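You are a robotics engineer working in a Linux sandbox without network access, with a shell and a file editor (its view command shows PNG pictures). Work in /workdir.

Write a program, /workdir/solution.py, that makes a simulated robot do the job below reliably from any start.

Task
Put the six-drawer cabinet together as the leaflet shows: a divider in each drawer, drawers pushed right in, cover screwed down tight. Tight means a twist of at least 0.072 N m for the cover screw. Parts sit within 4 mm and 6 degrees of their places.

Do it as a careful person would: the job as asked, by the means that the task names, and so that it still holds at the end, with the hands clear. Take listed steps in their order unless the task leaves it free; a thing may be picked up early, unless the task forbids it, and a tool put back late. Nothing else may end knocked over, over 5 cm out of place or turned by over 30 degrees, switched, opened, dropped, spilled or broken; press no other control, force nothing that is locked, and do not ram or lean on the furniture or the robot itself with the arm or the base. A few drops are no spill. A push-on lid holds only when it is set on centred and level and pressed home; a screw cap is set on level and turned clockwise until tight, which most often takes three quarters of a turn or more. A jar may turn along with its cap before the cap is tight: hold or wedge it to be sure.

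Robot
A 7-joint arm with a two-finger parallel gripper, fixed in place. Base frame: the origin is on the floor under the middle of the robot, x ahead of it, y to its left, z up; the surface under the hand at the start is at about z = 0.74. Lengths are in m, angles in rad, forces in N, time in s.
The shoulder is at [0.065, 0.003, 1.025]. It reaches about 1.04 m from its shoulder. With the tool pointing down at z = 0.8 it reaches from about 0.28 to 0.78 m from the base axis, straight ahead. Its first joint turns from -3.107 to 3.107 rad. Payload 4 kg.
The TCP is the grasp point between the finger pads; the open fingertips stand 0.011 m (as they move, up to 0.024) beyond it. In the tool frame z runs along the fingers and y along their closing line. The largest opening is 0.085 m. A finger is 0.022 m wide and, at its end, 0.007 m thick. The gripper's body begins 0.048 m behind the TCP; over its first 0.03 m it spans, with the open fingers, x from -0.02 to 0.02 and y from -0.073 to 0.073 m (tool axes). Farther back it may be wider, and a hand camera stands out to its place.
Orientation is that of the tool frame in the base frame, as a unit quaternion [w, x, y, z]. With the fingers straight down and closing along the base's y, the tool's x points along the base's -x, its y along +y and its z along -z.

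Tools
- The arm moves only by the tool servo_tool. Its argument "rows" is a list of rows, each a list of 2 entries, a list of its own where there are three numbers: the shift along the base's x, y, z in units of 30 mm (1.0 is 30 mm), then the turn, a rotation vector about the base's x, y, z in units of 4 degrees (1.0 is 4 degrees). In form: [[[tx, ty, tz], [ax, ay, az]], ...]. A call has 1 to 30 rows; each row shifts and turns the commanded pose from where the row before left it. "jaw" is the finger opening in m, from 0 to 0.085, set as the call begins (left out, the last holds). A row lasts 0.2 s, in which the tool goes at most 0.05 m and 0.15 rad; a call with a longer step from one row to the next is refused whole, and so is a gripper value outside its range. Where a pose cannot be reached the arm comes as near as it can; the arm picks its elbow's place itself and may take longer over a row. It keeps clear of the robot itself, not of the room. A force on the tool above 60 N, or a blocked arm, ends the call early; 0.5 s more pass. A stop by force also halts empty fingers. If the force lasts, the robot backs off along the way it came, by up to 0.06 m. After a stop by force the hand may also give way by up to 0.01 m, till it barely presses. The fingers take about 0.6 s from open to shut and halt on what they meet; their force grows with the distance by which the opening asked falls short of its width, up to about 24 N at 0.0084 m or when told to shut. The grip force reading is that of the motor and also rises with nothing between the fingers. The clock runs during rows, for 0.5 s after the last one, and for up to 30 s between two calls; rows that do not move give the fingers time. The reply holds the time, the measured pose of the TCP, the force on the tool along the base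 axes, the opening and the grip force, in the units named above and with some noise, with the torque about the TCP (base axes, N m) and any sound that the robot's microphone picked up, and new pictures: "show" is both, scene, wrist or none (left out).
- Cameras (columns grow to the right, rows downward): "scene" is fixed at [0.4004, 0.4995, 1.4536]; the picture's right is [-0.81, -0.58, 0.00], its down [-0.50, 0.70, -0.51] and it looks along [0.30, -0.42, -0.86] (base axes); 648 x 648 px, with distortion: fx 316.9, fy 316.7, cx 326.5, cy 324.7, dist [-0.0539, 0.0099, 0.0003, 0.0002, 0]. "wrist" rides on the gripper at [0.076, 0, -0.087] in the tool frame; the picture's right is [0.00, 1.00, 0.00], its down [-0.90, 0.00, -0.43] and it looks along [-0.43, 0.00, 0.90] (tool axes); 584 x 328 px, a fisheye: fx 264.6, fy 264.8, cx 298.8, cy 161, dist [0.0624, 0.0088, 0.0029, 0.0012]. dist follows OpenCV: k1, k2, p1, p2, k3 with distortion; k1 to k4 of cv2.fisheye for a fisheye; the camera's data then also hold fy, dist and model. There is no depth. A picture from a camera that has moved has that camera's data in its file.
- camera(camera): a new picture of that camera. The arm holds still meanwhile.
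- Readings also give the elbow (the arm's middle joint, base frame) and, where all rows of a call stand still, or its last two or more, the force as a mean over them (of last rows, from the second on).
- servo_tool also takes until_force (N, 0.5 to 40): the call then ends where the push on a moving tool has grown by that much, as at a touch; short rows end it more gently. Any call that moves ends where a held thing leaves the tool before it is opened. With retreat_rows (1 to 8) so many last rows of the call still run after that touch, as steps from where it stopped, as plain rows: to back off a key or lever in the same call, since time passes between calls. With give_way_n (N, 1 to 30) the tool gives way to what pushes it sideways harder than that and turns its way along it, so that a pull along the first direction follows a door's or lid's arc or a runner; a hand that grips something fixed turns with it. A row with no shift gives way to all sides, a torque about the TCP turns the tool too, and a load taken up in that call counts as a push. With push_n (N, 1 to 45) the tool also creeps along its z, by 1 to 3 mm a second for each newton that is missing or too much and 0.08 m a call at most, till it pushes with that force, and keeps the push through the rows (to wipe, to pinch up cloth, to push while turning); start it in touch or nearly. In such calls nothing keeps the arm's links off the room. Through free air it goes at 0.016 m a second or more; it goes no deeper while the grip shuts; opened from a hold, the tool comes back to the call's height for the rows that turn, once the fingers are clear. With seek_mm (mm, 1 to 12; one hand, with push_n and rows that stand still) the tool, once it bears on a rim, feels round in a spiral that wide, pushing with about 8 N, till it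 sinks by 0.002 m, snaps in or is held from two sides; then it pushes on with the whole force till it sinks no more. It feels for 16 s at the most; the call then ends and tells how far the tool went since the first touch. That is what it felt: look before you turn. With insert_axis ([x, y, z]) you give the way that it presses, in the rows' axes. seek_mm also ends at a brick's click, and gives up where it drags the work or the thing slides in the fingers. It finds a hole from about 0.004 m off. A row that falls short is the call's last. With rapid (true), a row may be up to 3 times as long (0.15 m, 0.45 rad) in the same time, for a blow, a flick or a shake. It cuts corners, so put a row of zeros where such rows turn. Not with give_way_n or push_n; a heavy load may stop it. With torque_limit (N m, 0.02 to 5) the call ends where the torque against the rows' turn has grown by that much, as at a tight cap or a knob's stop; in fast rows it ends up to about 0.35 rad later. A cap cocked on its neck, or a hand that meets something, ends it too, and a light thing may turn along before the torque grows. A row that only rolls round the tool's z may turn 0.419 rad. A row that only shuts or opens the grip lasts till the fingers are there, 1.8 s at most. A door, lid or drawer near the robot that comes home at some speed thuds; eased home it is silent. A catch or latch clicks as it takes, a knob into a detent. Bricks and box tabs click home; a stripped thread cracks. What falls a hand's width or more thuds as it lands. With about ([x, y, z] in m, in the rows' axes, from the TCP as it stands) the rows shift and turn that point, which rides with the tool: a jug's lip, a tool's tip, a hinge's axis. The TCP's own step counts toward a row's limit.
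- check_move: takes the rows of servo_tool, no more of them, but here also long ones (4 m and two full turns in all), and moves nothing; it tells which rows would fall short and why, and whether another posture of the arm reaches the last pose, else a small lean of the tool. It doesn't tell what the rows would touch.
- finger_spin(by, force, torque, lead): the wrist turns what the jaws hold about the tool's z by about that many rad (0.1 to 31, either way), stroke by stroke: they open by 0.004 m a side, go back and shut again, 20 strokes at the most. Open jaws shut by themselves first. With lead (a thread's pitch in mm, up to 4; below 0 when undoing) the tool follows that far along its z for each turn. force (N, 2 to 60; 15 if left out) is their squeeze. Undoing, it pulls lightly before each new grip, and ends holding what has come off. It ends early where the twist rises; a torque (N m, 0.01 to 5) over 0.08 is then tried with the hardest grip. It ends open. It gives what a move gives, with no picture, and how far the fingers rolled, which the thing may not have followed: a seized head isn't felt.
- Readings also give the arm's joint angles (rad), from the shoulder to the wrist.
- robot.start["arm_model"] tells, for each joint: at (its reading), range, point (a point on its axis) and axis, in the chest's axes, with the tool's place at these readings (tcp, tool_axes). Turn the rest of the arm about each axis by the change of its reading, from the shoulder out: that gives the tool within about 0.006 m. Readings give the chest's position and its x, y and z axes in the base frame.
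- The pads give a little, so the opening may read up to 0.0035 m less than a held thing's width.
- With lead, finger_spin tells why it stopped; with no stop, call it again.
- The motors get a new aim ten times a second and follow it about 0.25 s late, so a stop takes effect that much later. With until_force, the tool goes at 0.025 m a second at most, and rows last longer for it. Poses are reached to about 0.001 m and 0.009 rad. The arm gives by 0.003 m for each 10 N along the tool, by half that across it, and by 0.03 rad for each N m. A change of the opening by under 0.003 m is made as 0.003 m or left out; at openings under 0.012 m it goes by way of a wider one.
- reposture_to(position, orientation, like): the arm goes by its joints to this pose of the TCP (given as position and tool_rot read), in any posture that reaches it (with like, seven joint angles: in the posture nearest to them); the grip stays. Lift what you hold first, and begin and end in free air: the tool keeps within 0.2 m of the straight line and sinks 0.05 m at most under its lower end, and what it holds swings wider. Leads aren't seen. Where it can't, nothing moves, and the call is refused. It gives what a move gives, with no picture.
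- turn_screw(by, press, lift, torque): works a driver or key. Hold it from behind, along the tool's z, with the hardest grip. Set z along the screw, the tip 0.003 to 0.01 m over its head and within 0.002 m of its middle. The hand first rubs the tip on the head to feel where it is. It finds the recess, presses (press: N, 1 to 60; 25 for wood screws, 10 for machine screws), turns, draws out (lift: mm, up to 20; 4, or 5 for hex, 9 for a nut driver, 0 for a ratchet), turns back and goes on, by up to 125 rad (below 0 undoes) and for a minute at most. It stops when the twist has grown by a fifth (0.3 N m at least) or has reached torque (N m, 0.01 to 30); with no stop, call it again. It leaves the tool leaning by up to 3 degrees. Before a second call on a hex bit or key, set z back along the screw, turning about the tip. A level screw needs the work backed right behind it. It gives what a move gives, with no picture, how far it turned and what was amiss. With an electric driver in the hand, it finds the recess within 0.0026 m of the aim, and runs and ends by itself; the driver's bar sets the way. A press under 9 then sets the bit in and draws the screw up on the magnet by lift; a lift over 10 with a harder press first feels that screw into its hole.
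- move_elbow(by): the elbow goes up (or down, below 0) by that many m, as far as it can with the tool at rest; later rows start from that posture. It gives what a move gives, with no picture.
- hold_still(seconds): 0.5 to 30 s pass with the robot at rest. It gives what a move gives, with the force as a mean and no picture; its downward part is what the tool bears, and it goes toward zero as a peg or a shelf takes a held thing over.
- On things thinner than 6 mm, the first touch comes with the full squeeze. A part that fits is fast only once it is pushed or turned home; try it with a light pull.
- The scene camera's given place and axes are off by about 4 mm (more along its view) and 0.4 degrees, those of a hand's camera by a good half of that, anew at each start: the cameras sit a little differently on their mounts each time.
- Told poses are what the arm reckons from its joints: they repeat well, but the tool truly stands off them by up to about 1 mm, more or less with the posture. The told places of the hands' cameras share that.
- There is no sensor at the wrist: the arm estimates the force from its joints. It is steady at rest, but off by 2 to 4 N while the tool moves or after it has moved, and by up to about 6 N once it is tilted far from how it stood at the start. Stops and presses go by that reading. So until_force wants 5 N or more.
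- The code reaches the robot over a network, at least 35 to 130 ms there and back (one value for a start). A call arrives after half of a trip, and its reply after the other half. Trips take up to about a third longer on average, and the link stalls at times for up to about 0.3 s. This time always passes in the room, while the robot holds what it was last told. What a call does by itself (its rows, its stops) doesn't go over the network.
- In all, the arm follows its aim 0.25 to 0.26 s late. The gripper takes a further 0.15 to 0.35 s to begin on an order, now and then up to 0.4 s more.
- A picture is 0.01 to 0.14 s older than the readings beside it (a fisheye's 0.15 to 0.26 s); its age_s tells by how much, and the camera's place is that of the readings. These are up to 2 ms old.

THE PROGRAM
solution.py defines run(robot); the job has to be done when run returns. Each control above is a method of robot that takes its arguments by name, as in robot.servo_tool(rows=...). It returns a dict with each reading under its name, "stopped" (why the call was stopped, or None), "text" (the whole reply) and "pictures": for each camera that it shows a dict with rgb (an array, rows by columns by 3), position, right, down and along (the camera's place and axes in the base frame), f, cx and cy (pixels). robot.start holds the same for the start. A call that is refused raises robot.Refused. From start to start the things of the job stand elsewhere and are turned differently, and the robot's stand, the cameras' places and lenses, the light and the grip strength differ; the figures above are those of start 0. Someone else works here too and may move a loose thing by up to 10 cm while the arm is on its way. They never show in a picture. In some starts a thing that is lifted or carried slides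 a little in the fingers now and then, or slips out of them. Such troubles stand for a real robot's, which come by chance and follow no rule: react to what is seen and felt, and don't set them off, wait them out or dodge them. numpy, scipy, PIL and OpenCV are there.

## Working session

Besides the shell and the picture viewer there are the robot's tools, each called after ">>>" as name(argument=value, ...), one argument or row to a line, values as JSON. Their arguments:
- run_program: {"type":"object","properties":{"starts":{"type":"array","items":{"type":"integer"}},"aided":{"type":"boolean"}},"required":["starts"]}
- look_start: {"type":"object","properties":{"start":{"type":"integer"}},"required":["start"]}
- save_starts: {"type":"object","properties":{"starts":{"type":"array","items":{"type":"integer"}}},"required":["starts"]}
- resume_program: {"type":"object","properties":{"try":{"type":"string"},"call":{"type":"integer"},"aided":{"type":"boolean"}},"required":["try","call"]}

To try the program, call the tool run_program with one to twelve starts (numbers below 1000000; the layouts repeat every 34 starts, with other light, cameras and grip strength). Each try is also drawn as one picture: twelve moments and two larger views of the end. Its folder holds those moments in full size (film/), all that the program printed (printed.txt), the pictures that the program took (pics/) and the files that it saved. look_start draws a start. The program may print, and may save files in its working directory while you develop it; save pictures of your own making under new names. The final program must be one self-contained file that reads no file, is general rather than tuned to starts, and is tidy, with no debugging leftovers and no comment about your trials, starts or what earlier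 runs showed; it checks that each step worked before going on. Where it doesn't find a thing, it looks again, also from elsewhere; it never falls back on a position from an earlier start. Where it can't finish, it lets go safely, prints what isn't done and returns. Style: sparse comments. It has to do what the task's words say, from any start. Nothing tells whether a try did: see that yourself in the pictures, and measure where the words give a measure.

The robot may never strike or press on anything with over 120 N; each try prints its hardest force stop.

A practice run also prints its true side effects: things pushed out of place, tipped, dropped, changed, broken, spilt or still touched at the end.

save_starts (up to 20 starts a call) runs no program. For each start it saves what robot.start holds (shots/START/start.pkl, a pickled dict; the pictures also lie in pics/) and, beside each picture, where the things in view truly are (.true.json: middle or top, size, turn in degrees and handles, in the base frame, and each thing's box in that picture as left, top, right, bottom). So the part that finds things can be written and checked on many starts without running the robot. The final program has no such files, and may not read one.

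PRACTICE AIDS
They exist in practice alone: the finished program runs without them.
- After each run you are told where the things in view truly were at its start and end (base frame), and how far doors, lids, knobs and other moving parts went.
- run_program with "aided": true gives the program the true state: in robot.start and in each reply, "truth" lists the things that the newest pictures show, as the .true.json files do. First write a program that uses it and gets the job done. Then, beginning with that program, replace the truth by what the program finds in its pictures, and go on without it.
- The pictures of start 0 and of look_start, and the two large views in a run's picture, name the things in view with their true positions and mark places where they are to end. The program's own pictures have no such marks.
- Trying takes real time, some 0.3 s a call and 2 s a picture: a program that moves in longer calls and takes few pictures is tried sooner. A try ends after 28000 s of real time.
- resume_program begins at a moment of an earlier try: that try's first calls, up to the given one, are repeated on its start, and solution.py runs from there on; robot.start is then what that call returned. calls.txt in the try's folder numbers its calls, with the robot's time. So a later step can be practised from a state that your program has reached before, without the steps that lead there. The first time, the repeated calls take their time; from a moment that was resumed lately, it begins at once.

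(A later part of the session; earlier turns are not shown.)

```bash
cd /workdir; cat /tmp/c.py; echo ------; cat /tmp/a.py; echo ------; cat dev/ly.py; echo -----; cat dev/off.py; echo -----; cat dev/ed.py; echo ----; cat dev/wrap.py; echo ----; cat dev/m13.py
```

```text
exec(open('/workdir/dev/off.py').read())
C=pickle.load(open('v/cands.pkl','rb')); ims=[]
def mk(d):
    v=View.__new__(View); v.__dict__.update(d); v.image=np.float32(v.image); return v
for n,(run,c,spot,tone,vs) in enumerate(C):
    vs=[mk(d) for d in vs]; T,m=lying_screw(vs,spot); sh=fit(SCREW,T,vs,slack(1,1,0,rz=3),pose(spot))[1]
    axis = apply(T, np.linspace(0.002, 0.016, 8)[:, None] * UP); cen=apply(T,SCREW.centre); st=[];ring=[]
    for v in vs:
        lk=v.likeness('grey',tone); odd=v.ground(41)[1]; st.append(lk[v.cells(v.project(axis))].mean())
        a=np.arange(120)*np.pi/60; u=v.project(cen); px=np.linalg.norm(v.project(cen+0.001*v.camera[:3,0])-u)
        cnt=[np.sum(((lk>0)&(odd>0.12))[v.cells(u+px*r*np.c_[np.cos(a),np.sin(a)])])*r*np.pi/60 for r in (15,18,21,24,27)]
        ring.append(np.median(cnt))
    up=[max((fit(SCREW,pose(np.r_[cen[:2],spot[2]])@X,vs,slack(7,7,0),pose(spot))[1]) for _ in [0]) for X in (np.eye(4),shift(z=0.0175)@DOWN)]
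    print(n,run,c,'z%.0f m%.2f fit%.2f st%.2f ring %.1f %.1f up %.2f inv %.2f'%(spot[2]*1e3-740,m,sh,max(st),*ring,*up))
    u=np.rint(vs[0].project(spot)).astype(int); im=np.pad(vs[0].image,((40,40),(40,40),(0,0)))[u[1]:u[1]+80,u[0]:u[0]+80,::-1]
    im=cv2.resize(np.uint8(im),(120,120),interpolation=cv2.INTER_CUBIC) if im.shape[:2]==(80,80) else np.zeros((120,120,3),np.uint8)
    cv2.putText(im,str(n),(2,14),0,0.5,(0,0,255),1); ims.append(im)
sheet(ims,12)
------
exec(open('/workdir/dev/off.py').read())
def setup(run,call,name):
    J=job(run,call); e=[e for e in LOG if e[0]=='locate' and e[1]<=call][-1]
    p=[q for q in J.kit if q.name==name and (q.fallen or True)][0]; p.pose=e[8][0]; p.fallen=True; p.rest_on(None)
    if p not in J.parts: J.parts.append(p)
    J.clutter=J.plan.clutter(J.parts); J.transfer=lambda part,rank,g,pl: print('transfer',rank,g.sort,apply(pl,part.shape.centre),round(yaw_of(pl)/DEG)); J.drag=lambda p: print('drag')
    return J,p
if __name__=='__main__':
  J,p=setup('036_start16',46,'back panel')
  ways=J.onward(p,2); print(sorted([(round(w[0],2),w[1].sort) for w in ways])[:30])
  pl=J.places(p,2); print(len(pl))
  res=[]
  for far,place in pl:
    c,g,_=J.choose(p,place,ways); res.append((round(c,2),round(far,2),apply(place,p.shape.centre)[:2].round(3).tolist(),round(yaw_of(place)/DEG),g and g.sort))
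  print(*sorted(res,key=lambda r:r[0])[:12],sep='\n'); print(*res[:6],sep='\n')
  im=np.uint8(J.free(p))*120+np.uint8(J.workplace(0.02))*60+np.uint8(J.plan.top)*60
  J2,p2=setup('036_start18',225,'shelf'); 
  starts=[J2.choose(p2,p2.pose,[(g.cost,g,None)]) for g in pinches(p2.kind)]; print(sorted([(round(c,2),g.sort) for c,g,_ in starts if g])[:8]); print([len(J2.places(p2,r)) for r in range(3)])
  im2=np.uint8(J2.free(p2))*120+np.uint8(J2.workplace(0.02))*60+np.uint8(J2.plan.top)*60
  cv2.imwrite('v/a.png',cv2.resize(np.hstack([im,im2])[::-1,::-1],None,fx=1.5,fy=1.5))
------
# collects find_screw candidates from the logs into v/cands.pkl
exec(open('/workdir/dev/off.py').read())
import re,os
out=[]
for d in sorted(glob.glob('runs/02[5-9]*')+glob.glob('runs/03*')):
    if not os.path.exists(d+'/log.pkl'): continue
    L=open(d+'/log.txt').read().split('\n'); load(d); S=[e for e in LOG if e[0]=='snap']
    if not S: continue
    S=S[-1][2]; state=0; seen=[]
    for l in L:
        t=l[11:].strip()
        if t.startswith('find_screw'): state=1
        if t.startswith(('take','fetch')): state=0
        if state and t.startswith('lying'):
            c=int(l[:4]); xy=eval(t[6:t.index(']')+1]); cs=[k for k in sorted(PIC) if k<=c][-2:]
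            if sum(np.hypot(*np.subtract(xy,o))<0.006 for o in seen)>1: continue
            seen.append(xy)
            try: vs=[view(k,None,S['mount']) for k in cs]
            except Exception as e: continue
            z=min((0,0.0136,0.02,0.093),key=lambda z:abs(lying_screw(vs,np.r_[xy,S['height']+z])[1]-float(t.split()[-1])))
            spot=np.r_[xy,S['height']+z]; T,m=lying_screw(vs,spot)
            axis = apply(T, np.linspace(0.002, 0.016, 8)[:, None] * UP)
            if max(v.likeness('grey', S['tone'])[v.cells(v.project(axis))].mean() for v in vs)>-0.99:
                for v in vs: v.image=np.uint8(v.image); v.labels=None
                out.append((d[5:],c,spot,S['tone'],[v.__dict__ for v in vs]))
pickle.dump(out,open('v/cands.pkl','wb')); print(len(out))
-----
# offline Job from a logged snapshot: J=job(run, call)
exec(open('/workdir/dev/lv.py').read())
_w=open('/workdir/dev/wrap.py').read(); exec(_w[_w.index('def unsnap'):_w.index('_sv2 =')])
class Fake:
    Refused=KeyError
    def __init__(s,n): s.start=pickle.load(open(f'/workdir/shots/{n%34}/start.pkl','rb'))
def scans():
    c=[k for k in sorted(PIC) if PIC[k][1]>0.08 and PIC[k][0]['position'][2]>1.1]; out=[]
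    for k in c:
        if out and len(out[-1])<10 and k-out[-1][-1]<4: out[-1].append(k)
        else: out.append([k])
    return [o for o in out if len(o)==10]
def job(run,call):
    load(run); S=[e for e in LOG if e[0]=='snap' and e[1]<=call][-1][2]
    J=unsnap(Fake(int(run.split('start')[1])),S); sc=[o for o in scans() if o[0]<=call][-1]
    J.plan=Plan([view(c,None,J.mount) for c in sc],J.height,J.tone); J.clutter=J.plan.clutter(J.parts); return J
-----
def sub(p,*pairs):
    p='/workdir/src/'+p; s=open(p).read()
    for a,b in zip(pairs[::2],pairs[1::2]):
        assert s.count(a)==1,(p,a,s.count(a)); s=s.replace(a,b)
    open(p,'w').write(s)
----


# ---- dev logging
import pickle, traceback, time
FUSE = [None]; JOB = [None]; PLAN = [lambda part: None]; LOG = []; LINES = []; CALL = [0]; TRUTH = [None]; NOW = [0]
def say(*a): LINES.append('%4d %5.0f ' % (CALL[0], NOW[0]) + ' '.join(str(x) for x in a))
def six(D): return '(%.1f %.1f %.1f | %.1f %.1f %.1f)' % (*(D[:3, 3] * 1e3), *(rotvec(D) / DEG))
SHN = {id(v): k for k, v in list(globals().items()) if isinstance(v, Shape)}
class Spy:
    def __init__(s, r): s.r = r; s.start = r.start; s.Refused = r.Refused
    def drop(s, k):
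        rows = k['rows']
        if FUSE[0] >= len(rows): FUSE[0] -= len(rows); return s.r.servo_tool(**k)
        n, FUSE[0] = FUSE[0], None; Z = [[[0, 0, 0], [0, 0, 0]]]
        if n: s.r.servo_tool(**dict(k, rows=rows[:n], show='none')); CALL[0] += 1
        s.r.servo_tool(rows=(rows[n:n + 3] + Z * 3)[:3], jaw=min(0.085, JOB[0].grip.width + 0.012), until_force=10) if 'until_force' in k else s.r.servo_tool(rows=(rows[n:n + 3] + Z * 3)[:3], jaw=min(0.085, JOB[0].grip.width + 0.012))
        s.r.servo_tool(rows=Z * 3); CALL[0] += 2
        rep = s.r.servo_tool(rows=Z, jaw=0, show=k.get('show', 'none')); rep['stopped'] = 'INJECTED at z %.0f' % (rep['position'][2] * 1e3 - 740); return rep
    def __getattr__(s, n):
        f = getattr(s.r, n)
        def g(**k):
            try: rep = s.drop(k) if n == 'servo_tool' and FUSE[0] is not None and JOB[0].held and 'jaw' not in k else f(**k)
            except s.Refused as e: say('REFUSED', n, str(e)[:200]); raise
            CALL[0] += 1; NOW[0] = rep.get('time', NOW[0])
            if rep.get('truth'): TRUTH[0] = rep['truth']; LOG.append(('truth', CALL[0], rep['truth']))
            for p in (rep.get('pictures') or {}).values(): p['call'] = CALL[0]
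            extra = [l for l in rep.get('text', '').split('\n') if not l.startswith(('time', 'position', 'tool_rot', 'force:', 'torque:', 'width', 'grasp_force', 'joint angles', 'elbow', 'chest', 'truth', 'pictures', 'picture', 'mean force', 'joints allow')) and l.strip()]
            if 'as much as was asked' in (rep.get('stopped') or ''): say('  touch', rep['stopped'][11:17], 'z%.1f' % (rep['position'][2] * 1e3 - 740))
            elif rep.get('stopped') or extra: say('  !', n, 'z%.0f' % (rep.get('position', [0, 0, 0])[2] * 1e3 - 740), (rep.get('stopped') or '')[:60], '|'.join(e for e in extra if not e.startswith('stopped'))[:130])
            LOG.append(('call', CALL[0], n, k, {a: b for a, b in rep.items() if a not in ('pictures', 'truth', 'text')}))
            return rep
        return g
_View = View.__init__
def _vi(s, reply, *a, **k):
    _View(s, reply, *a, **k); picture = s.lens; s.call = picture.get('call', 0)
    LOG.append(('view', s.call, dict({a: b for a, b in picture.items() if a != 'rgb'}, tcp=reply['position']), s.width))
View.__init__ = _vi
_fit = fit; QUIET = [0]
def nm(sh): return SHN.get(id(sh)) or (sh.boxes, sh.points, sh.tangents)
def lab(sh): return SHN.get(id(sh), 'whole%d' % len(sh.boxes))
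def fit(shape, T, views, doubt, pivot=None, others=(), **k):
    r = _fit(shape, T, views, doubt, pivot, others, **k); P = T if pivot is None else pivot
    if not QUIET[0]:
        say('   fit', len(LOG), lab(shape), six(inv(P) @ r[0] @ inv(T) @ P), '%.2f/%d' % r[1:3])
        LOG.append(('fit', CALL[0], nm(shape), T, [(v.call, v.camera) for v in views], doubt, pivot, [(SHN.get(id(o.shape)), o.pose) for o in others], r))
    return r
def quiet(f):
    def g(*a, **k):
        QUIET[0] += 1
        try: return f(*a, **k)
        finally: QUIET[0] -= 1
    return g
_fh = quiet(fit_held)
def fit_held(shape, T, view, pivot, others):
    r = _fh(shape, T, view, pivot, others); P = pivot
    say('   HELD', len(LOG), SHN.get(id(shape)), six(inv(P) @ r[0] @ inv(T) @ P), '%.2f/%d' % r[1:3])
    LOG.append(('fit', CALL[0], SHN.get(id(shape)), T, [(view.call, view.camera)], None, pivot, [(SHN.get(id(o.shape)), o.pose) for o in others], r))
    return r
_pe = plate_end
def plate_end(*a):
    r = _pe(*a); say('   end %.1f' % (r * 1e3)); return r
_cal = quiet(calibrate)
def calibrate(*a):
    r = _cal(*a); say('calibrate', six(inv(MOUNT) @ r[0]), round(r[1], 4)); return r
_facing = facing
def facing(shape, *a):
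    r = _facing(shape, *a)
    if not QUIET[0]: say('   facing', SHN.get(id(shape)), round(r, 2))
    return r
_find = quiet(Bench.find)
def _c(s, part, *a):
    r = _find(s, part, *a); T = part.pose; FOUND.append('%s %.2f(%.0f,%.0f,%.0f)' % (part.name[:5], r, T[0, 3] * 1e3, T[1, 3] * 1e3, yaw_of(T) / DEG)); return r
Bench.find = _c; FOUND = []
_sv = Bench.survey
def _s(s, *a):
    try: return _sv(s, *a)
    finally: say('found', ' '.join(FOUND)); FOUND.clear()
Bench.survey = _s
_move = Arm.move
def _m(s, *g, **k):
    r = _move(s, *g, **k)
    if g and VERBOSE: say('   mv', 'err', six(inv(pose(g[-1][:3, 3])) @ s.tool @ inv(pose(axes=g[-1][:3, :3]))), 'z%.1f' % (s.tool[2, 3] * 1e3 - 740), 'F', s.force.round(1).tolist(), 'w%.1f' % (s.width * 1e3), 'q%.1f %.1f' % (s.joints[2], s.joints[6]))
    return r
Arm.move = _m
_settle = Arm.settle
def _st(s, goal, points, tol):
    global VERBOSE
    c, v, VERBOSE = CALL[0], VERBOSE, 0; e = lambda: np.linalg.norm((apply(goal, points) - apply(s.tool, points))[:, :2], axis=1).max() * 1e3
    a = e(); r = _settle(s, goal, points, tol); VERBOSE = v; say('   settle %.2f -> %.2f in %d' % (a, e(), CALL[0] - c)); return r
Arm.settle = _st
def trace(cls, n):
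    f = getattr(cls, n)
    def g(s, *a, **k):
        JOB[0] = s
        if n in ('install', 'screw_in') and not s.held and not (LOG[-1][0] == 'snap'): LOG.append(('snap', CALL[0], snap(s)))
        if n == 'take': FUSE[0] = None; a[0].t0 = NOW[0]
        if n != 'install': say(n, *[x.name if isinstance(x, Part) else x if isinstance(x, (str, int)) else 'w%.0f c%.2f %s' % (x.width * 1e3, x.cost, x.sort) if isinstance(x, Grip) else '' for x in a])
        c = CALL[0]
        try: r = f(s, *a, **k)
        except Exception as e:
            if not isinstance(e, (Mishap, s.robot.Refused)): raise KeyboardInterrupt(' '.join(traceback.format_exc().split())[-400:])
            if not hasattr(e, 'said'): e.said = 1; say('  MISHAP in', n, e)
            raise
        if n == 'take': FUSE[0] = PLAN[0](a[0])
        if n == 'release': FUSE[0] = None
        if n == 'install' and CALL[0] > c: say('  => ', r.name, six(inv(s.frame.pose) @ r.pose))
        return r
    setattr(cls, n, g)
for n in ('take', 'insert', 'release', 'install', 'fetch', 'put_back', 'slot_in', 'lay_down', 'recover', 'set_down', 'screw_in', 'tighten', 'find_screw', 'feel_in', 'transfer', 'inspect', 'push_in', 'hunt', 'drag'):
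    trace(Job, n)
_loc = quiet(locate)
def locate(part, views, far, spot, height, table, parts):
    t = time.process_time(); r = _loc(part, views, far, spot, height, table, parts)
    say('LOCATE', len(LOG), part.name, 'spot', (spot * 1e3).round().tolist(), 'at', (apply(r[0], part.shape.centre) * 1e3).round(1).tolist(), 'up', r[0][2, :3].round(2).tolist(), 'merit %.2f' % r[1], '%.0fs' % (time.process_time() - t))
    LOG.append(('locate', CALL[0], part.name, [(v.call, v.camera) for v in views], spot, height, table, [(p.name, p.pose) for p in parts], r, [(v.call, v.camera) for v in far]))
    return r
_hh = Job.head_height
def _h(s, *a):
    r = _hh(s, *a); say('head', r and round(r * 1e3, 1)); return r
Job.head_height = _h
_ls = lying_screw
def lying_screw(*a):
    r = _ls(*a); say('   lying', apply(r[0], SCREW.centre)[:2].round(4).tolist(), round(np.arctan2(r[0][1, 2], r[0][0, 2]) / DEG), round(float(r[1]), 2)); return r
_sp = Plan.specks
def _k(s, *a):
    r = _sp(s, *a); say('specks', a[0], [(round(float(c), 1), *p[:2].round(3).tolist()) for c, p in sorted(r, key=lambda x: -x[0])[:6]]); return r
Plan.specks = _k
def snap(J):
    al = list(dict.fromkeys(J.kit + J.parts))
    return dict(mount=J.mount, height=J.height, tone=J.tone, worked=J.worked, room=J.room, clutter=np.float16(J.fixtures.data), tight=[al.index(p) for p in J.tight],
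                parts=[(p.name, p.pose, al.index(p.base) if p.base else -1, p.fallen, p in J.parts) for p in al])
def unsnap(robot, S):
    J = Job(robot); J.mount, J.height, J.tone, J.worked, J.clutter = S['mount'], S['height'], S['tone'], S['worked'], cKDTree(np.float64(S['clutter']))
    al = J.kit + [Part(p[0]) for p in S['parts'][len(J.kit):]]; J.fixtures = J.clutter; J.room = S['room']; J.tight = [al[i] for i in S['tight']]
    for p, (n, T, b, f, k) in zip(al, S['parts']): p.pose, p.fallen = T, f; p.rest_on(al[b] if b >= 0 else None)
    J.parts = [p for p, r in zip(al, S['parts']) if r[4]]; return J
_sv2 = Bench.survey
def _s2(s):
    if s.fixtures is not None: LOG.append(('snap', CALL[0], snap(s)))
    return _sv2(s)
Bench.survey = _s2
_print = print
def print(*a): say('PRINT', *a); _print(*a)
_run = run
def run(robot):
    t = time.process_time()
    try: (MAIN if 'MAIN' in globals() else _run)(Spy(robot))
    except (Exception, KeyboardInterrupt): say('END', ' '.join(traceback.format_exc().split())[-500:]); _print(LINES[-1][-70:])
    import resource; say('cpu', round(time.process_time() - t), 'MB', resource.getrusage(resource.RUSAGE_SELF).ru_maxrss // 1024)
    open('log.txt', 'w').write('\n'.join(LINES) + '\n'); pickle.dump(LOG, open('log.pkl', 'wb'))
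----
def MAIN(robot):
    rng = np.random.default_rng(int(abs(robot.start['pictures']['wrist']['f'] * 1000)))
    seen = set()
    def plan(part):
        if part in seen or part.name == 'frame': return None
        seen.add(part)
        return int(rng.integers(0, 28)) if rng.random() < {'divider': .12, 'blue drawer': .12, 'yellow drawer': .12, 'screw': .45}.get(part.name, .25) else None
    PLAN[0] = plan
    J = Job(robot)
    say('RESULT', J.work(), J.step); J.withdraw()
```

```bash
cd /workdir; cat src/a_geom.py; sed -n 250,288p src/d_sight.py
```

```text
"""Assembles the six-drawer cabinet: parts are located by fitting box models to the wrist camera's pictures."""
import copy
import functools
import itertools

import cv2
import numpy as np
from numpy.linalg import inv
from scipy import ndimage
from scipy.spatial import cKDTree
from scipy.spatial.transform import Rotation

MM = 1e-3
DEG = np.pi / 180
UP = np.array([0.0, 0.0, 1.0])


# ---------------------------------------------------------------- poses (4 x 4 matrices)

def pose(at=(0, 0, 0), axes=None):
    T = np.eye(4)
    T[:3, 3] = at
    if axes is not None:
        T[:3, :3] = axes
    return T


def shift(x=0.0, y=0.0, z=0.0):
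    return pose((x, y, z))


def turn(x=0.0, y=0.0, z=0.0):
    return pose(axes=cv2.Rodrigues(np.array([x, y, z], float))[0])


def flat(x, y, z, yaw):
    return shift(x, y, z) @ turn(z=yaw)


def apply(T, points):
    return np.asarray(points) @ T[:3, :3].T + T[:3, 3]


def rotvec(T):
    return Rotation.from_matrix(T[:3, :3]).as_rotvec()


def yaw_of(T):
    return np.arctan2(T[1, 0] - T[0, 1], T[0, 0] + T[1, 1])


def wrap(angle):
    return (angle + np.pi) % (2 * np.pi) - np.pi


def unit(v):
    return v / np.maximum(np.linalg.norm(v, axis=-1, keepdims=True), 1e-12)


def gap(A, B):
    """Distance and angle between two poses."""
    return np.linalg.norm(A[:3, 3] - B[:3, 3]), np.linalg.norm(rotvec(inv(A) @ B))


def nudge(T, step, pivot):
    """T shifted by step[:3] and turned by step[3:], both in the axes of the pose pivot."""
    return pivot @ pose(step[:3]) @ turn(*step[3:]) @ inv(pivot) @ T


DOWN, ABOUT = turn(y=np.pi), turn(z=np.pi)
MOUNT = pose((0.0756, 0.0, -0.0868), np.array([[0, -0.90260, -0.43048], [1, 0, 0], [0, -0.43048, 0.90260]]))


# ---------------------------------------------------------------- shapes

class Shape:
    """Boxes (x0, x1, y0, y1, z0, z1) and level rings (x, y, z, radius) in mm, with points along their edges."""

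    def __init__(self, boxes, rings=(), hidden=(), step=2.5):
        drawn = np.sort(np.array(boxes, float).reshape(-1, 3, 2), axis=2) * MM
        self.boxes = np.concatenate([drawn, np.sort(np.array(hidden, float).reshape(-1, 3, 2), axis=2) * MM])
        self.low, self.high = self.boxes[:, :, 0].min(0), self.boxes[:, :, 1].max(0)
        self.centre = (self.low + self.high) / 2
        points, tangents = [], []
        for box, axis in itertools.product(drawn, range(3)):
            length = box[axis, 1] - box[axis, 0]
            if length < 4 * MM and len(drawn) > 1:
                continue
            spots = np.linspace(0.4, 0.6, 7) if length < 4 * MM else np.linspace(0, 1, max(3, int(length / step / MM) + 1))[1:-1]
            a, b = np.delete(np.eye(3), axis, 0)
            for i, j in itertools.product((0, 1), repeat=2):
                line = np.outer(box[axis, 0] + length * spots, np.eye(3)[axis])
                line += a * (box[:, i] @ a) + b * (box[:, j] @ b)
                filled = [inside(self.boxes, line + 5e-5 * (u * a + v * b)) for u in (-1, 1) for v in (-1, 1)]
                line = line[np.sum(filled, 0) % 2 == 1]
                points.append(line)
                tangents.append(np.tile(np.eye(3)[axis] * length, (len(line), 1)))
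        for x, y, z, radius in rings:
            t = np.arange(12) * np.pi / 6
            points.append(np.c_[x + radius * np.cos(t), y + radius * np.sin(t), z + 0 * t] * MM)
            tangents.append(np.c_[-np.sin(t), np.cos(t), 0 * t] * radius * MM)
        self.points, self.tangents = np.concatenate(points), np.concatenate(tangents)
        self.corners = np.array(list(itertools.product(*zip(self.low, self.high))))
        self.skin = np.concatenate([self.points] + [list(itertools.product(*box)) for box in self.boxes])

    def covers(self, points, margin=0.0):
        return ((points[:, :2] > self.low[:2] - margin) & (points[:, :2] < self.high[:2] + margin)).all(1)

    def apart(self, A, B):
        """How far the corners at one pose are from those at another, whichever way round."""
        return cKDTree(apply(A, self.corners)).query(apply(B, self.corners))[0].max()

    def outline(self, eye):
        """The edge points in sight of the eye, with tangents as long as the edges run straight."""
        seen = ~hides(self.boxes, eye, self.points)
        return self.points[seen], self.tangents[seen]

    def only(self, chosen):
        part = copy.copy(self)
        part.points, part.tangents = self.points[chosen], self.tangents[chosen]
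        return part

    def bearing(self, shape, T):
        """The shape together with another that stands square on it."""
        both, T = copy.copy(self), pose(T[:3, 3], np.round(T[:3, :3]))
        boxes = np.sort(apply(T, shape.boxes.transpose(0, 2, 1)).transpose(0, 2, 1), axis=2)
        both.boxes, both.points = np.concatenate([self.boxes, boxes]), np.concatenate([self.points, apply(T, shape.points)])
        both.tangents = np.concatenate([self.tangents, shape.tangents @ T[:3, :3].T])
        return both

    def marks(self):
        """The shape with only those edges that tell its front from its back."""
        return self.only(cKDTree(self.points * [-1, -1, 1]).query(self.points)[0] > 1.8 * MM)


class Turned(Shape):
    """Cylinders (radius, z0, z1 in mm) about the z axis."""

    def __init__(self, cylinders):
        super().__init__([[-0.7 * r, 0.7 * r, -0.7 * r, 0.7 * r, z0, z1] for r, z0, z1 in cylinders])
        self.cylinders = np.array(cylinders) * MM

    def outline(self, eye):
        t = np.arctan2(eye[1], eye[0]) + np.arange(24) * np.pi / 12
        out, along = np.c_[np.cos(t), np.sin(t), 0 * t], np.c_[-np.sin(t), np.cos(t), 0 * t]
        points, tangents = [], []
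        for radius, z0, z1 in self.cylinders:
            for z, faced in ((z0, eye[2] < z0), (z1, eye[2] > z1)):
                rim = np.flatnonzero((out @ eye > 0) != faced)[::1 + (radius < 3 * MM)]
                points.append(radius * out[rim] + z * UP)
                tangents.append(radius * along[rim])
            for side in out[[6, 18]]:
                points.append(radius * side + np.arange(z0 + MM, z1 - MM / 2, MM)[:, None] * UP)
                tangents.append(np.tile((z1 - z0) * UP, (len(points[-1]), 1)))
        points, tangents = np.concatenate(points), np.concatenate(tangents)
        seen = ~hides(self.boxes, eye, points) & ~hides(self.boxes, 2 * points.mean(0) - eye, points)
        return points[seen], tangents[seen]


class Lines:
    """Straight edges (two ends in mm) and their mirror images in y, never hidden."""

    def __init__(self, ends):
        ends = np.concatenate([ends, np.array(ends) * [1, -1, 1]]) * MM
        self.points = np.concatenate([np.linspace(a, b, 6) for a, b in ends])
        self.tangents = np.repeat(ends[:, 1] - ends[:, 0], 6, 0)

    def outline(self, eye):
        return self.points, self.tangents


def inside(boxes, points, margin=0.0):
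    p = points[:, None, :]
    return ((p > boxes[:, :, 0] - margin) & (p < boxes[:, :, 1] + margin)).all(2).any(1)


def hides(boxes, eye, points):
    """Which points the boxes hide from the eye."""
    hidden = np.zeros(len(points), bool)
    tried = hides(np.c_[boxes.min((0, 2)), boxes.max((0, 2))][None], eye, points) if len(boxes) > 1 else ~hidden
    ray = points[tried] - eye
    ray[ray == 0] = 1e-12
    end, slope = 1 - 3e-4 / np.linalg.norm(ray, axis=1), (1 / ray).T.copy()
    for box in boxes + [2e-5, -2e-5] - eye[:, None] if len(ray) else ():
        a, b = box[:, :1] * slope, box[:, 1:] * slope
        enter, leave = np.minimum(a, b).max(0), np.maximum(a, b).min(0)
        hidden[tried] |= (enter < leave) & (leave > 0) & (enter < end)
    return hidden


def mirrored(items, axes='x'):
    """Boxes together with their mirror images."""
    items = [list(item) for item in items]
    for axis in axes:
        k = 2 * 'xy'.index(axis)
        items += [item[:k] + [-item[k + 1], -item[k]] + item[k + 2:] for item in items]
    return items


def support(shape, T, views, others=()):
    """The share of the outline that the pictures bear out; a middling one if little of it is seen."""
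    sets = [Edges(view, shape, T, others, 2) for view in views]
    return (sum(edges.match(0.8) for edges in sets) + 3) / (sum(edges.worth.sum() for edges in sets) + 10)


def facing(shape, T, views, others=()):
    """By how much the pictures favour the pose over the same turned about."""
    return support(shape.marks(), T, views, others) - support(shape.marks(), T @ ABOUT, views, others)


def calibrate(views, known, mount, height):
    """Adjusts the camera's mount, the table's height, the parts' poses and the arm's small errors to one another."""
    pairs, parts = [], [part for part in known if not part.base]
    for (i, view), (j, part) in itertools.product(enumerate(views), enumerate(parts)):
        others = [other for other in known if other is not part]
        if view.shows(apply(part.pose, part.shape.corners)).sum() >= 4:
            T, share, count = fit(part.shape, part.pose, [view], slack(9, 9, 4, rz=4), others=others)
            if share > 0.35 and count > 60:
                pairs.append((i, j, T, others))
    doubt = np.concatenate([slack(3, 3, 3, 0.3, 0.3, 0.3), [0.5 * MM]] + [slack(0.4, 0.4, 0.4, 0.04, 0.04, 0.04)] * len(views)
                           + [slack(30, 30, 0, rz=20)] * len(parts))
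    state, tools, places = np.zeros(len(doubt)), [view.tool for view in views], [part.pose for part in parts]
    sets = [Edges(views[i], parts[j].shape, T, others, 2) for i, j, T, others in pairs]
    pads = [Edges(view, PADS, fit(PADS, view.tool, [view], slack(5, 5, 8))[0], (), 2) for view in views[::2]]
    for spread in (8, 3, 1.5, 1.0, 0.7, 0.7):
        if spread < 1.5:
            sets = [Edges(views[i], parts[j].shape, parts[j].pose, others, 2 * spread) for i, j, _, others in pairs]
        normal, pull = np.diag(1 / doubt ** 2), -state / doubt ** 2
        for (i, j, _, _), edges in zip(pairs, sets):
            edges.match(min(spread, 1))
            miss, by_part = edges.misfit(parts[j].pose, places[j])
            by_mount, by_arm = (-edges.misfit(parts[j].pose, pivot)[1] for pivot in (views[i].camera, tools[i]))
            motion = np.c_[by_mount, by_part[:, 2], by_arm, by_part]
            columns = np.r_[0:7, 7 + 6 * i + np.arange(6), 7 + 6 * (len(views) + j) + np.arange(6)]
            weighed = motion.T * edges.trust(miss, spread)
            normal[np.ix_(columns, columns)] += weighed @ motion
```

```bash
cd /workdir; time python /tmp/c.py | sed 's/_start/s/' | awk '{$3=""; print}' 
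```

```text
0 025s0  z0 m0.81 fit0.60 st1.00 ring 0.0 0.0 up 0.25 inv 0.43
1 025s0  z0 m0.76 fit0.60 st-0.34 ring 5.7 14.1 up 0.55 inv 0.47
2 025s0  z0 m0.68 fit0.51 st0.00 ring 17.3 5.5 up 0.48 inv 0.38
3 025s0  z0 m0.85 fit0.67 st1.00 ring 0.0 0.0 up 0.43 inv 0.37
4 027s6  z-0 m0.80 fit0.67 st1.00 ring 0.0 0.0 up 0.42 inv 0.51
5 027s6  z-0 m0.82 fit0.68 st1.00 ring 0.0 0.0 up 0.35 inv 0.36
6 027s9  z-1 m0.82 fit0.65 st0.73 ring 0.0 0.0 up 0.54 inv 0.59
7 027s9  z-1 m0.70 fit0.35 st-0.75 ring 4.7 3.1 up 0.29 inv 0.31
8 027s9  z-1 m0.83 fit0.62 st0.47 ring 0.0 0.0 up 0.60 inv 0.59
9 029s10  z-1 m0.82 fit0.66 st1.00 ring 0.0 0.0 up 0.29 inv 0.42
10 029s10  z92 m0.69 fit0.31 st1.00 ring 1.4 4.7 up 0.21 inv 0.18
11 029s10  z-1 m0.81 fit0.64 st1.00 ring 0.0 0.0 up 0.35 inv 0.35
12 029s7  z-1 m0.79 fit0.58 st1.00 ring 0.0 0.0 up 0.33 inv 0.48
13 029s7  z-1 m0.80 fit0.46 st1.00 ring 0.0 0.9 up 0.33 inv 0.34
14 029s7  z-1 m0.70 fit0.31 st-0.75 ring 3.8 3.8 up 0.30 inv 0.24
15 029s7  z92 m0.55 fit0.29 st-0.13 ring 0.0 11.3 up 0.22 inv 0.22
16 029s7  z-1 m0.80 fit0.51 st1.00 ring 0.0 0.0 up 0.36 inv 0.43
17 029s7  z-1 m0.67 fit0.31 st-0.94 ring 9.9 3.8 up 0.22 inv 0.24
18 029s7  z92 m0.60 fit0.18 st-0.29 ring 0.0 12.3 up 0.19 inv 0.30
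19 029s7  z-1 m0.79 fit0.53 st0.75 ring 0.0 0.0 up 0.30 inv 0.35
20 029s7  z-1 m0.69 fit0.36 st-0.75 ring 4.4 3.8 up 0.27 inv 0.22
21 029s7  z92 m0.62 fit0.09 st0.12 ring 6.3 35.3 up 0.17 inv 0.22
22 029s7  z92 m0.63 fit0.37 st0.57 ring 1.9 25.1 up 0.34 inv 0.44
23 029s7  z-1 m0.67 fit0.08 st-0.85 ring 0.0 0.0 up 0.18 inv 0.20
24 029s7  z19 m0.59 fit0.21 st-0.42 ring 7.7 25.9 up 0.34 inv 0.20
25 029s7  z-1 m0.79 fit0.48 st0.50 ring 0.0 0.0 up 0.35 inv 0.40
26 029s8  z-1 m0.80 fit0.59 st0.77 ring 0.0 0.0 up 0.34 inv 0.24
27 029s9  z-1 m0.80 fit0.52 st0.96 ring 0.0 0.0 up 0.38 inv 0.40
28 029s9  z-1 m0.70 fit0.38 st-0.76 ring 4.4 3.9 up 0.25 inv 0.39
29 029s9  z-1 m0.83 fit0.61 st1.00 ring 0.0 0.0 up 0.40 inv 0.34
30 029s9  z-1 m0.85 fit0.59 st1.00 ring 0.0 0.0 up 0.40 inv 0.41
31 029s9  z-1 m0.79 fit0.58 st1.00 ring 0.0 0.0 up 0.24 inv 0.32
32 029s9  z92 m0.72 fit0.17 st-0.62 ring 1.1 1.4 up 0.09 inv 0.12
33 036s15  z-1 m0.82 fit0.57 st0.73 ring 0.0 0.0 up 0.50 inv 0.50
34 036s16  z-1 m0.70 fit0.60 st0.70 ring 0.0 0.0 up 0.41 inv 0.38
35 036s16  z92 m0.66 fit0.26 st-0.04 ring 1.9 0.0 up 0.22 inv 0.24
36 036s16  z-1 m0.73 fit0.60 st0.80 ring 0.0 0.0 up 0.30 inv 0.35
37 036s17  z-1 m0.71 fit0.41 st-0.75 ring 2.2 3.3 up 0.29 inv 0.36
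38 036s17  z-1 m0.65 fit0.24 st0.84 ring 5.7 0.0 up 0.22 inv 0.22
39 036s17  z-1 m0.69 fit0.34 st0.45 ring 0.0 1.1 up 0.26 inv 0.27
40 036s17  z92 m0.63 fit0.16 st0.88 ring 0.0 11.3 up 0.34 inv 0.22
41 036s17  z-1 m0.70 fit0.31 st-0.61 ring 0.0 1.4 up 0.29 inv 0.21
42 036s17  z-1 m0.74 fit0.63 st1.00 ring 25.3 23.6 up 0.42 inv 0.43
43 036s17  z-1 m0.73 fit0.67 st1.00 ring 27.5 24.5 up 0.48 inv 0.55
44 036s18  z-1 m0.68 fit0.15 st-0.65 ring 2.8 0.0 up 0.17 inv 0.25
45 036s18  z-1 m0.65 fit0.35 st0.25 ring 5.5 3.8 up 0.28 inv 0.21
46 036s18  z-1 m0.81 fit0.60 st1.00 ring 0.0 0.0 up 0.31 inv 0.35
47 036s18  z-1 m0.78 fit0.59 st0.62 ring 0.0 0.0 up 0.33 inv 0.39
48 037s19  z-1 m0.84 fit0.55 st0.75 ring 0.0 0.0 up 0.25 inv 0.41
49 037s19  z-1 m0.63 fit0.22 st-0.67 ring 1.4 5.7 up 0.22 inv 0.23
50 037s19  z-1 m0.78 fit0.50 st1.00 ring 0.0 0.0 up 0.36 inv 0.58
51 037s19  z-1 m0.77 fit0.47 st1.00 ring 0.0 0.0 up 0.40 inv 0.63
52 037s19  z-1 m0.71 fit0.17 st-0.88 ring 1.4 1.9 up 0.23 inv 0.18
53 037s19  z-1 m0.80 fit0.64 st0.64 ring 0.0 0.0 up 0.43 inv 0.44
54 037s19  z-1 m0.79 fit0.69 st0.90 ring 0.0 0.0 up 0.31 inv 0.36
55 037s19  z-1 m0.86 fit0.58 st1.00 ring 0.0 0.0 up 0.33 inv 0.41
56 037s20  z-1 m0.84 fit0.59 st1.00 ring 0.0 0.0 up 0.41 inv 0.34
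57 037s20  z-1 m0.72 fit0.36 st-0.25 ring 4.4 2.5 up 0.24 inv 0.30
58 037s20  z19 m0.60 fit0.18 st0.25 ring 0.0 2.5 up 0.22 inv 0.18
59 037s20  z-1 m0.61 fit0.18 st-0.25 ring 5.5 1.9 up 0.36 inv 0.38
60 037s20  z-1 m0.70 fit0.43 st-0.61 ring 4.7 2.8 up 0.25 inv 0.28
61 037s20  z92 m0.80 fit0.42 st0.89 ring 1.1 2.8 up 0.61 inv 0.50
62 037s20  z-1 m0.54 fit0.20 st0.20 ring 0.0 2.8 up 0.11 inv 0.12
63 037s20  z-1 m0.52 fit0.31 st-0.95 ring 0.0 0.0 up 0.19 inv 0.20
64 037s20  z92 m0.79 fit0.38 st0.92 ring 1.3 1.4 up 0.68 inv 0.43
65 037s20  z-1 m0.68 fit0.43 st1.00 ring 6.6 3.8 up 0.29 inv 0.31
66 037s20  z-1 m0.71 fit0.32 st-0.89 ring 5.0 1.1 up 0.31 inv 0.31
67 037s20  z-1 m0.70 fit0.47 st0.99 ring 7.7 6.6 up 0.30 inv 0.31
68 037s20  z19 m0.68 fit0.14 st-0.96 ring 0.0 1.1 up 0.17 inv 0.28
69 037s21  z-0 m0.83 fit0.76 st0.93 ring 0.0 3.8 up 0.47 inv 0.52
70 037s21  z-0 m0.59 fit0.28 st1.00 ring 10.4 3.1 up 0.26 inv 0.30
71 037s21  z-0 m0.85 fit0.63 st0.75 ring 0.0 3.1 up 0.42 inv 0.53
72 037s21  z-0 m0.87 fit0.63 st1.00 ring 0.0 0.0 up 0.46 inv 0.51
73 037s21  z-0 m0.70 fit0.36 st-0.98 ring 3.8 3.8 up 0.31 inv 0.35
74 037s21  z-0 m0.64 fit0.50 st-0.34 ring 16.5 1.9 up 0.41 inv 0.48
75 037s21  z-0 m0.64 fit0.39 st0.50 ring 4.4 3.3 up 0.34 inv 0.52
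76 037s21  z93 m0.59 fit0.14 st1.00 ring 34.1 0.0 up 0.15 inv 0.10
77 037s21  z-0 m0.69 fit0.50 st1.00 ring 8.5 7.5 up 0.25 inv 0.33
78 037s21  z-0 m0.67 fit0.45 st-0.75 ring 5.5 4.2 up 0.29 inv 0.32
79 037s21  z-0 m0.59 fit0.37 st1.00 ring 10.4 8.5 up 0.31 inv 0.29
80 037s21  z-0 m0.67 fit0.53 st-0.75 ring 5.7 3.8 up 0.24 inv 0.33
81 037s21  z-0 m0.60 fit0.36 st1.00 ring 12.1 8.8 up 0.28 inv 0.36
82 037s21  z-0 m0.60 fit0.32 st-0.25 ring 7.1 4.7 up 0.33 inv 0.33
83 037s21  z-0 m0.65 fit0.30 st-0.20 ring 3.3 4.4 up 0.39 inv 0.35
84 037s21  z-0 m0.67 fit0.36 st0.25 ring 12.1 3.8 up 0.38 inv 0.40
85 037s23  z-1 m0.81 fit0.78 st1.00 ring 0.0 0.0 up 0.42 inv 0.35
86 037s23  z-1 m0.80 fit0.67 st0.84 ring 0.0 0.0 up 0.38 inv 0.32
87 037s23  z-1 m0.61 fit0.59 st1.00 ring 0.0 0.0 up 0.36 inv 0.47
88 037s24  z-1 m0.84 fit0.59 st0.99 ring 0.0 0.0 up 0.48 inv 0.48
89 037s24  z-1 m0.85 fit0.61 st0.99 ring 0.0 0.0 up 0.44 inv 0.50
90 037s24  z-1 m0.78 fit0.47 st1.00 ring 0.0 0.0 up 0.36 inv 0.43
91 037s24  z-1 m0.75 fit0.45 st1.00 ring 0.0 12.1 up 0.46 inv 0.45
real	0m39.708s
user	0m41.692s
sys	0m1.146s
```

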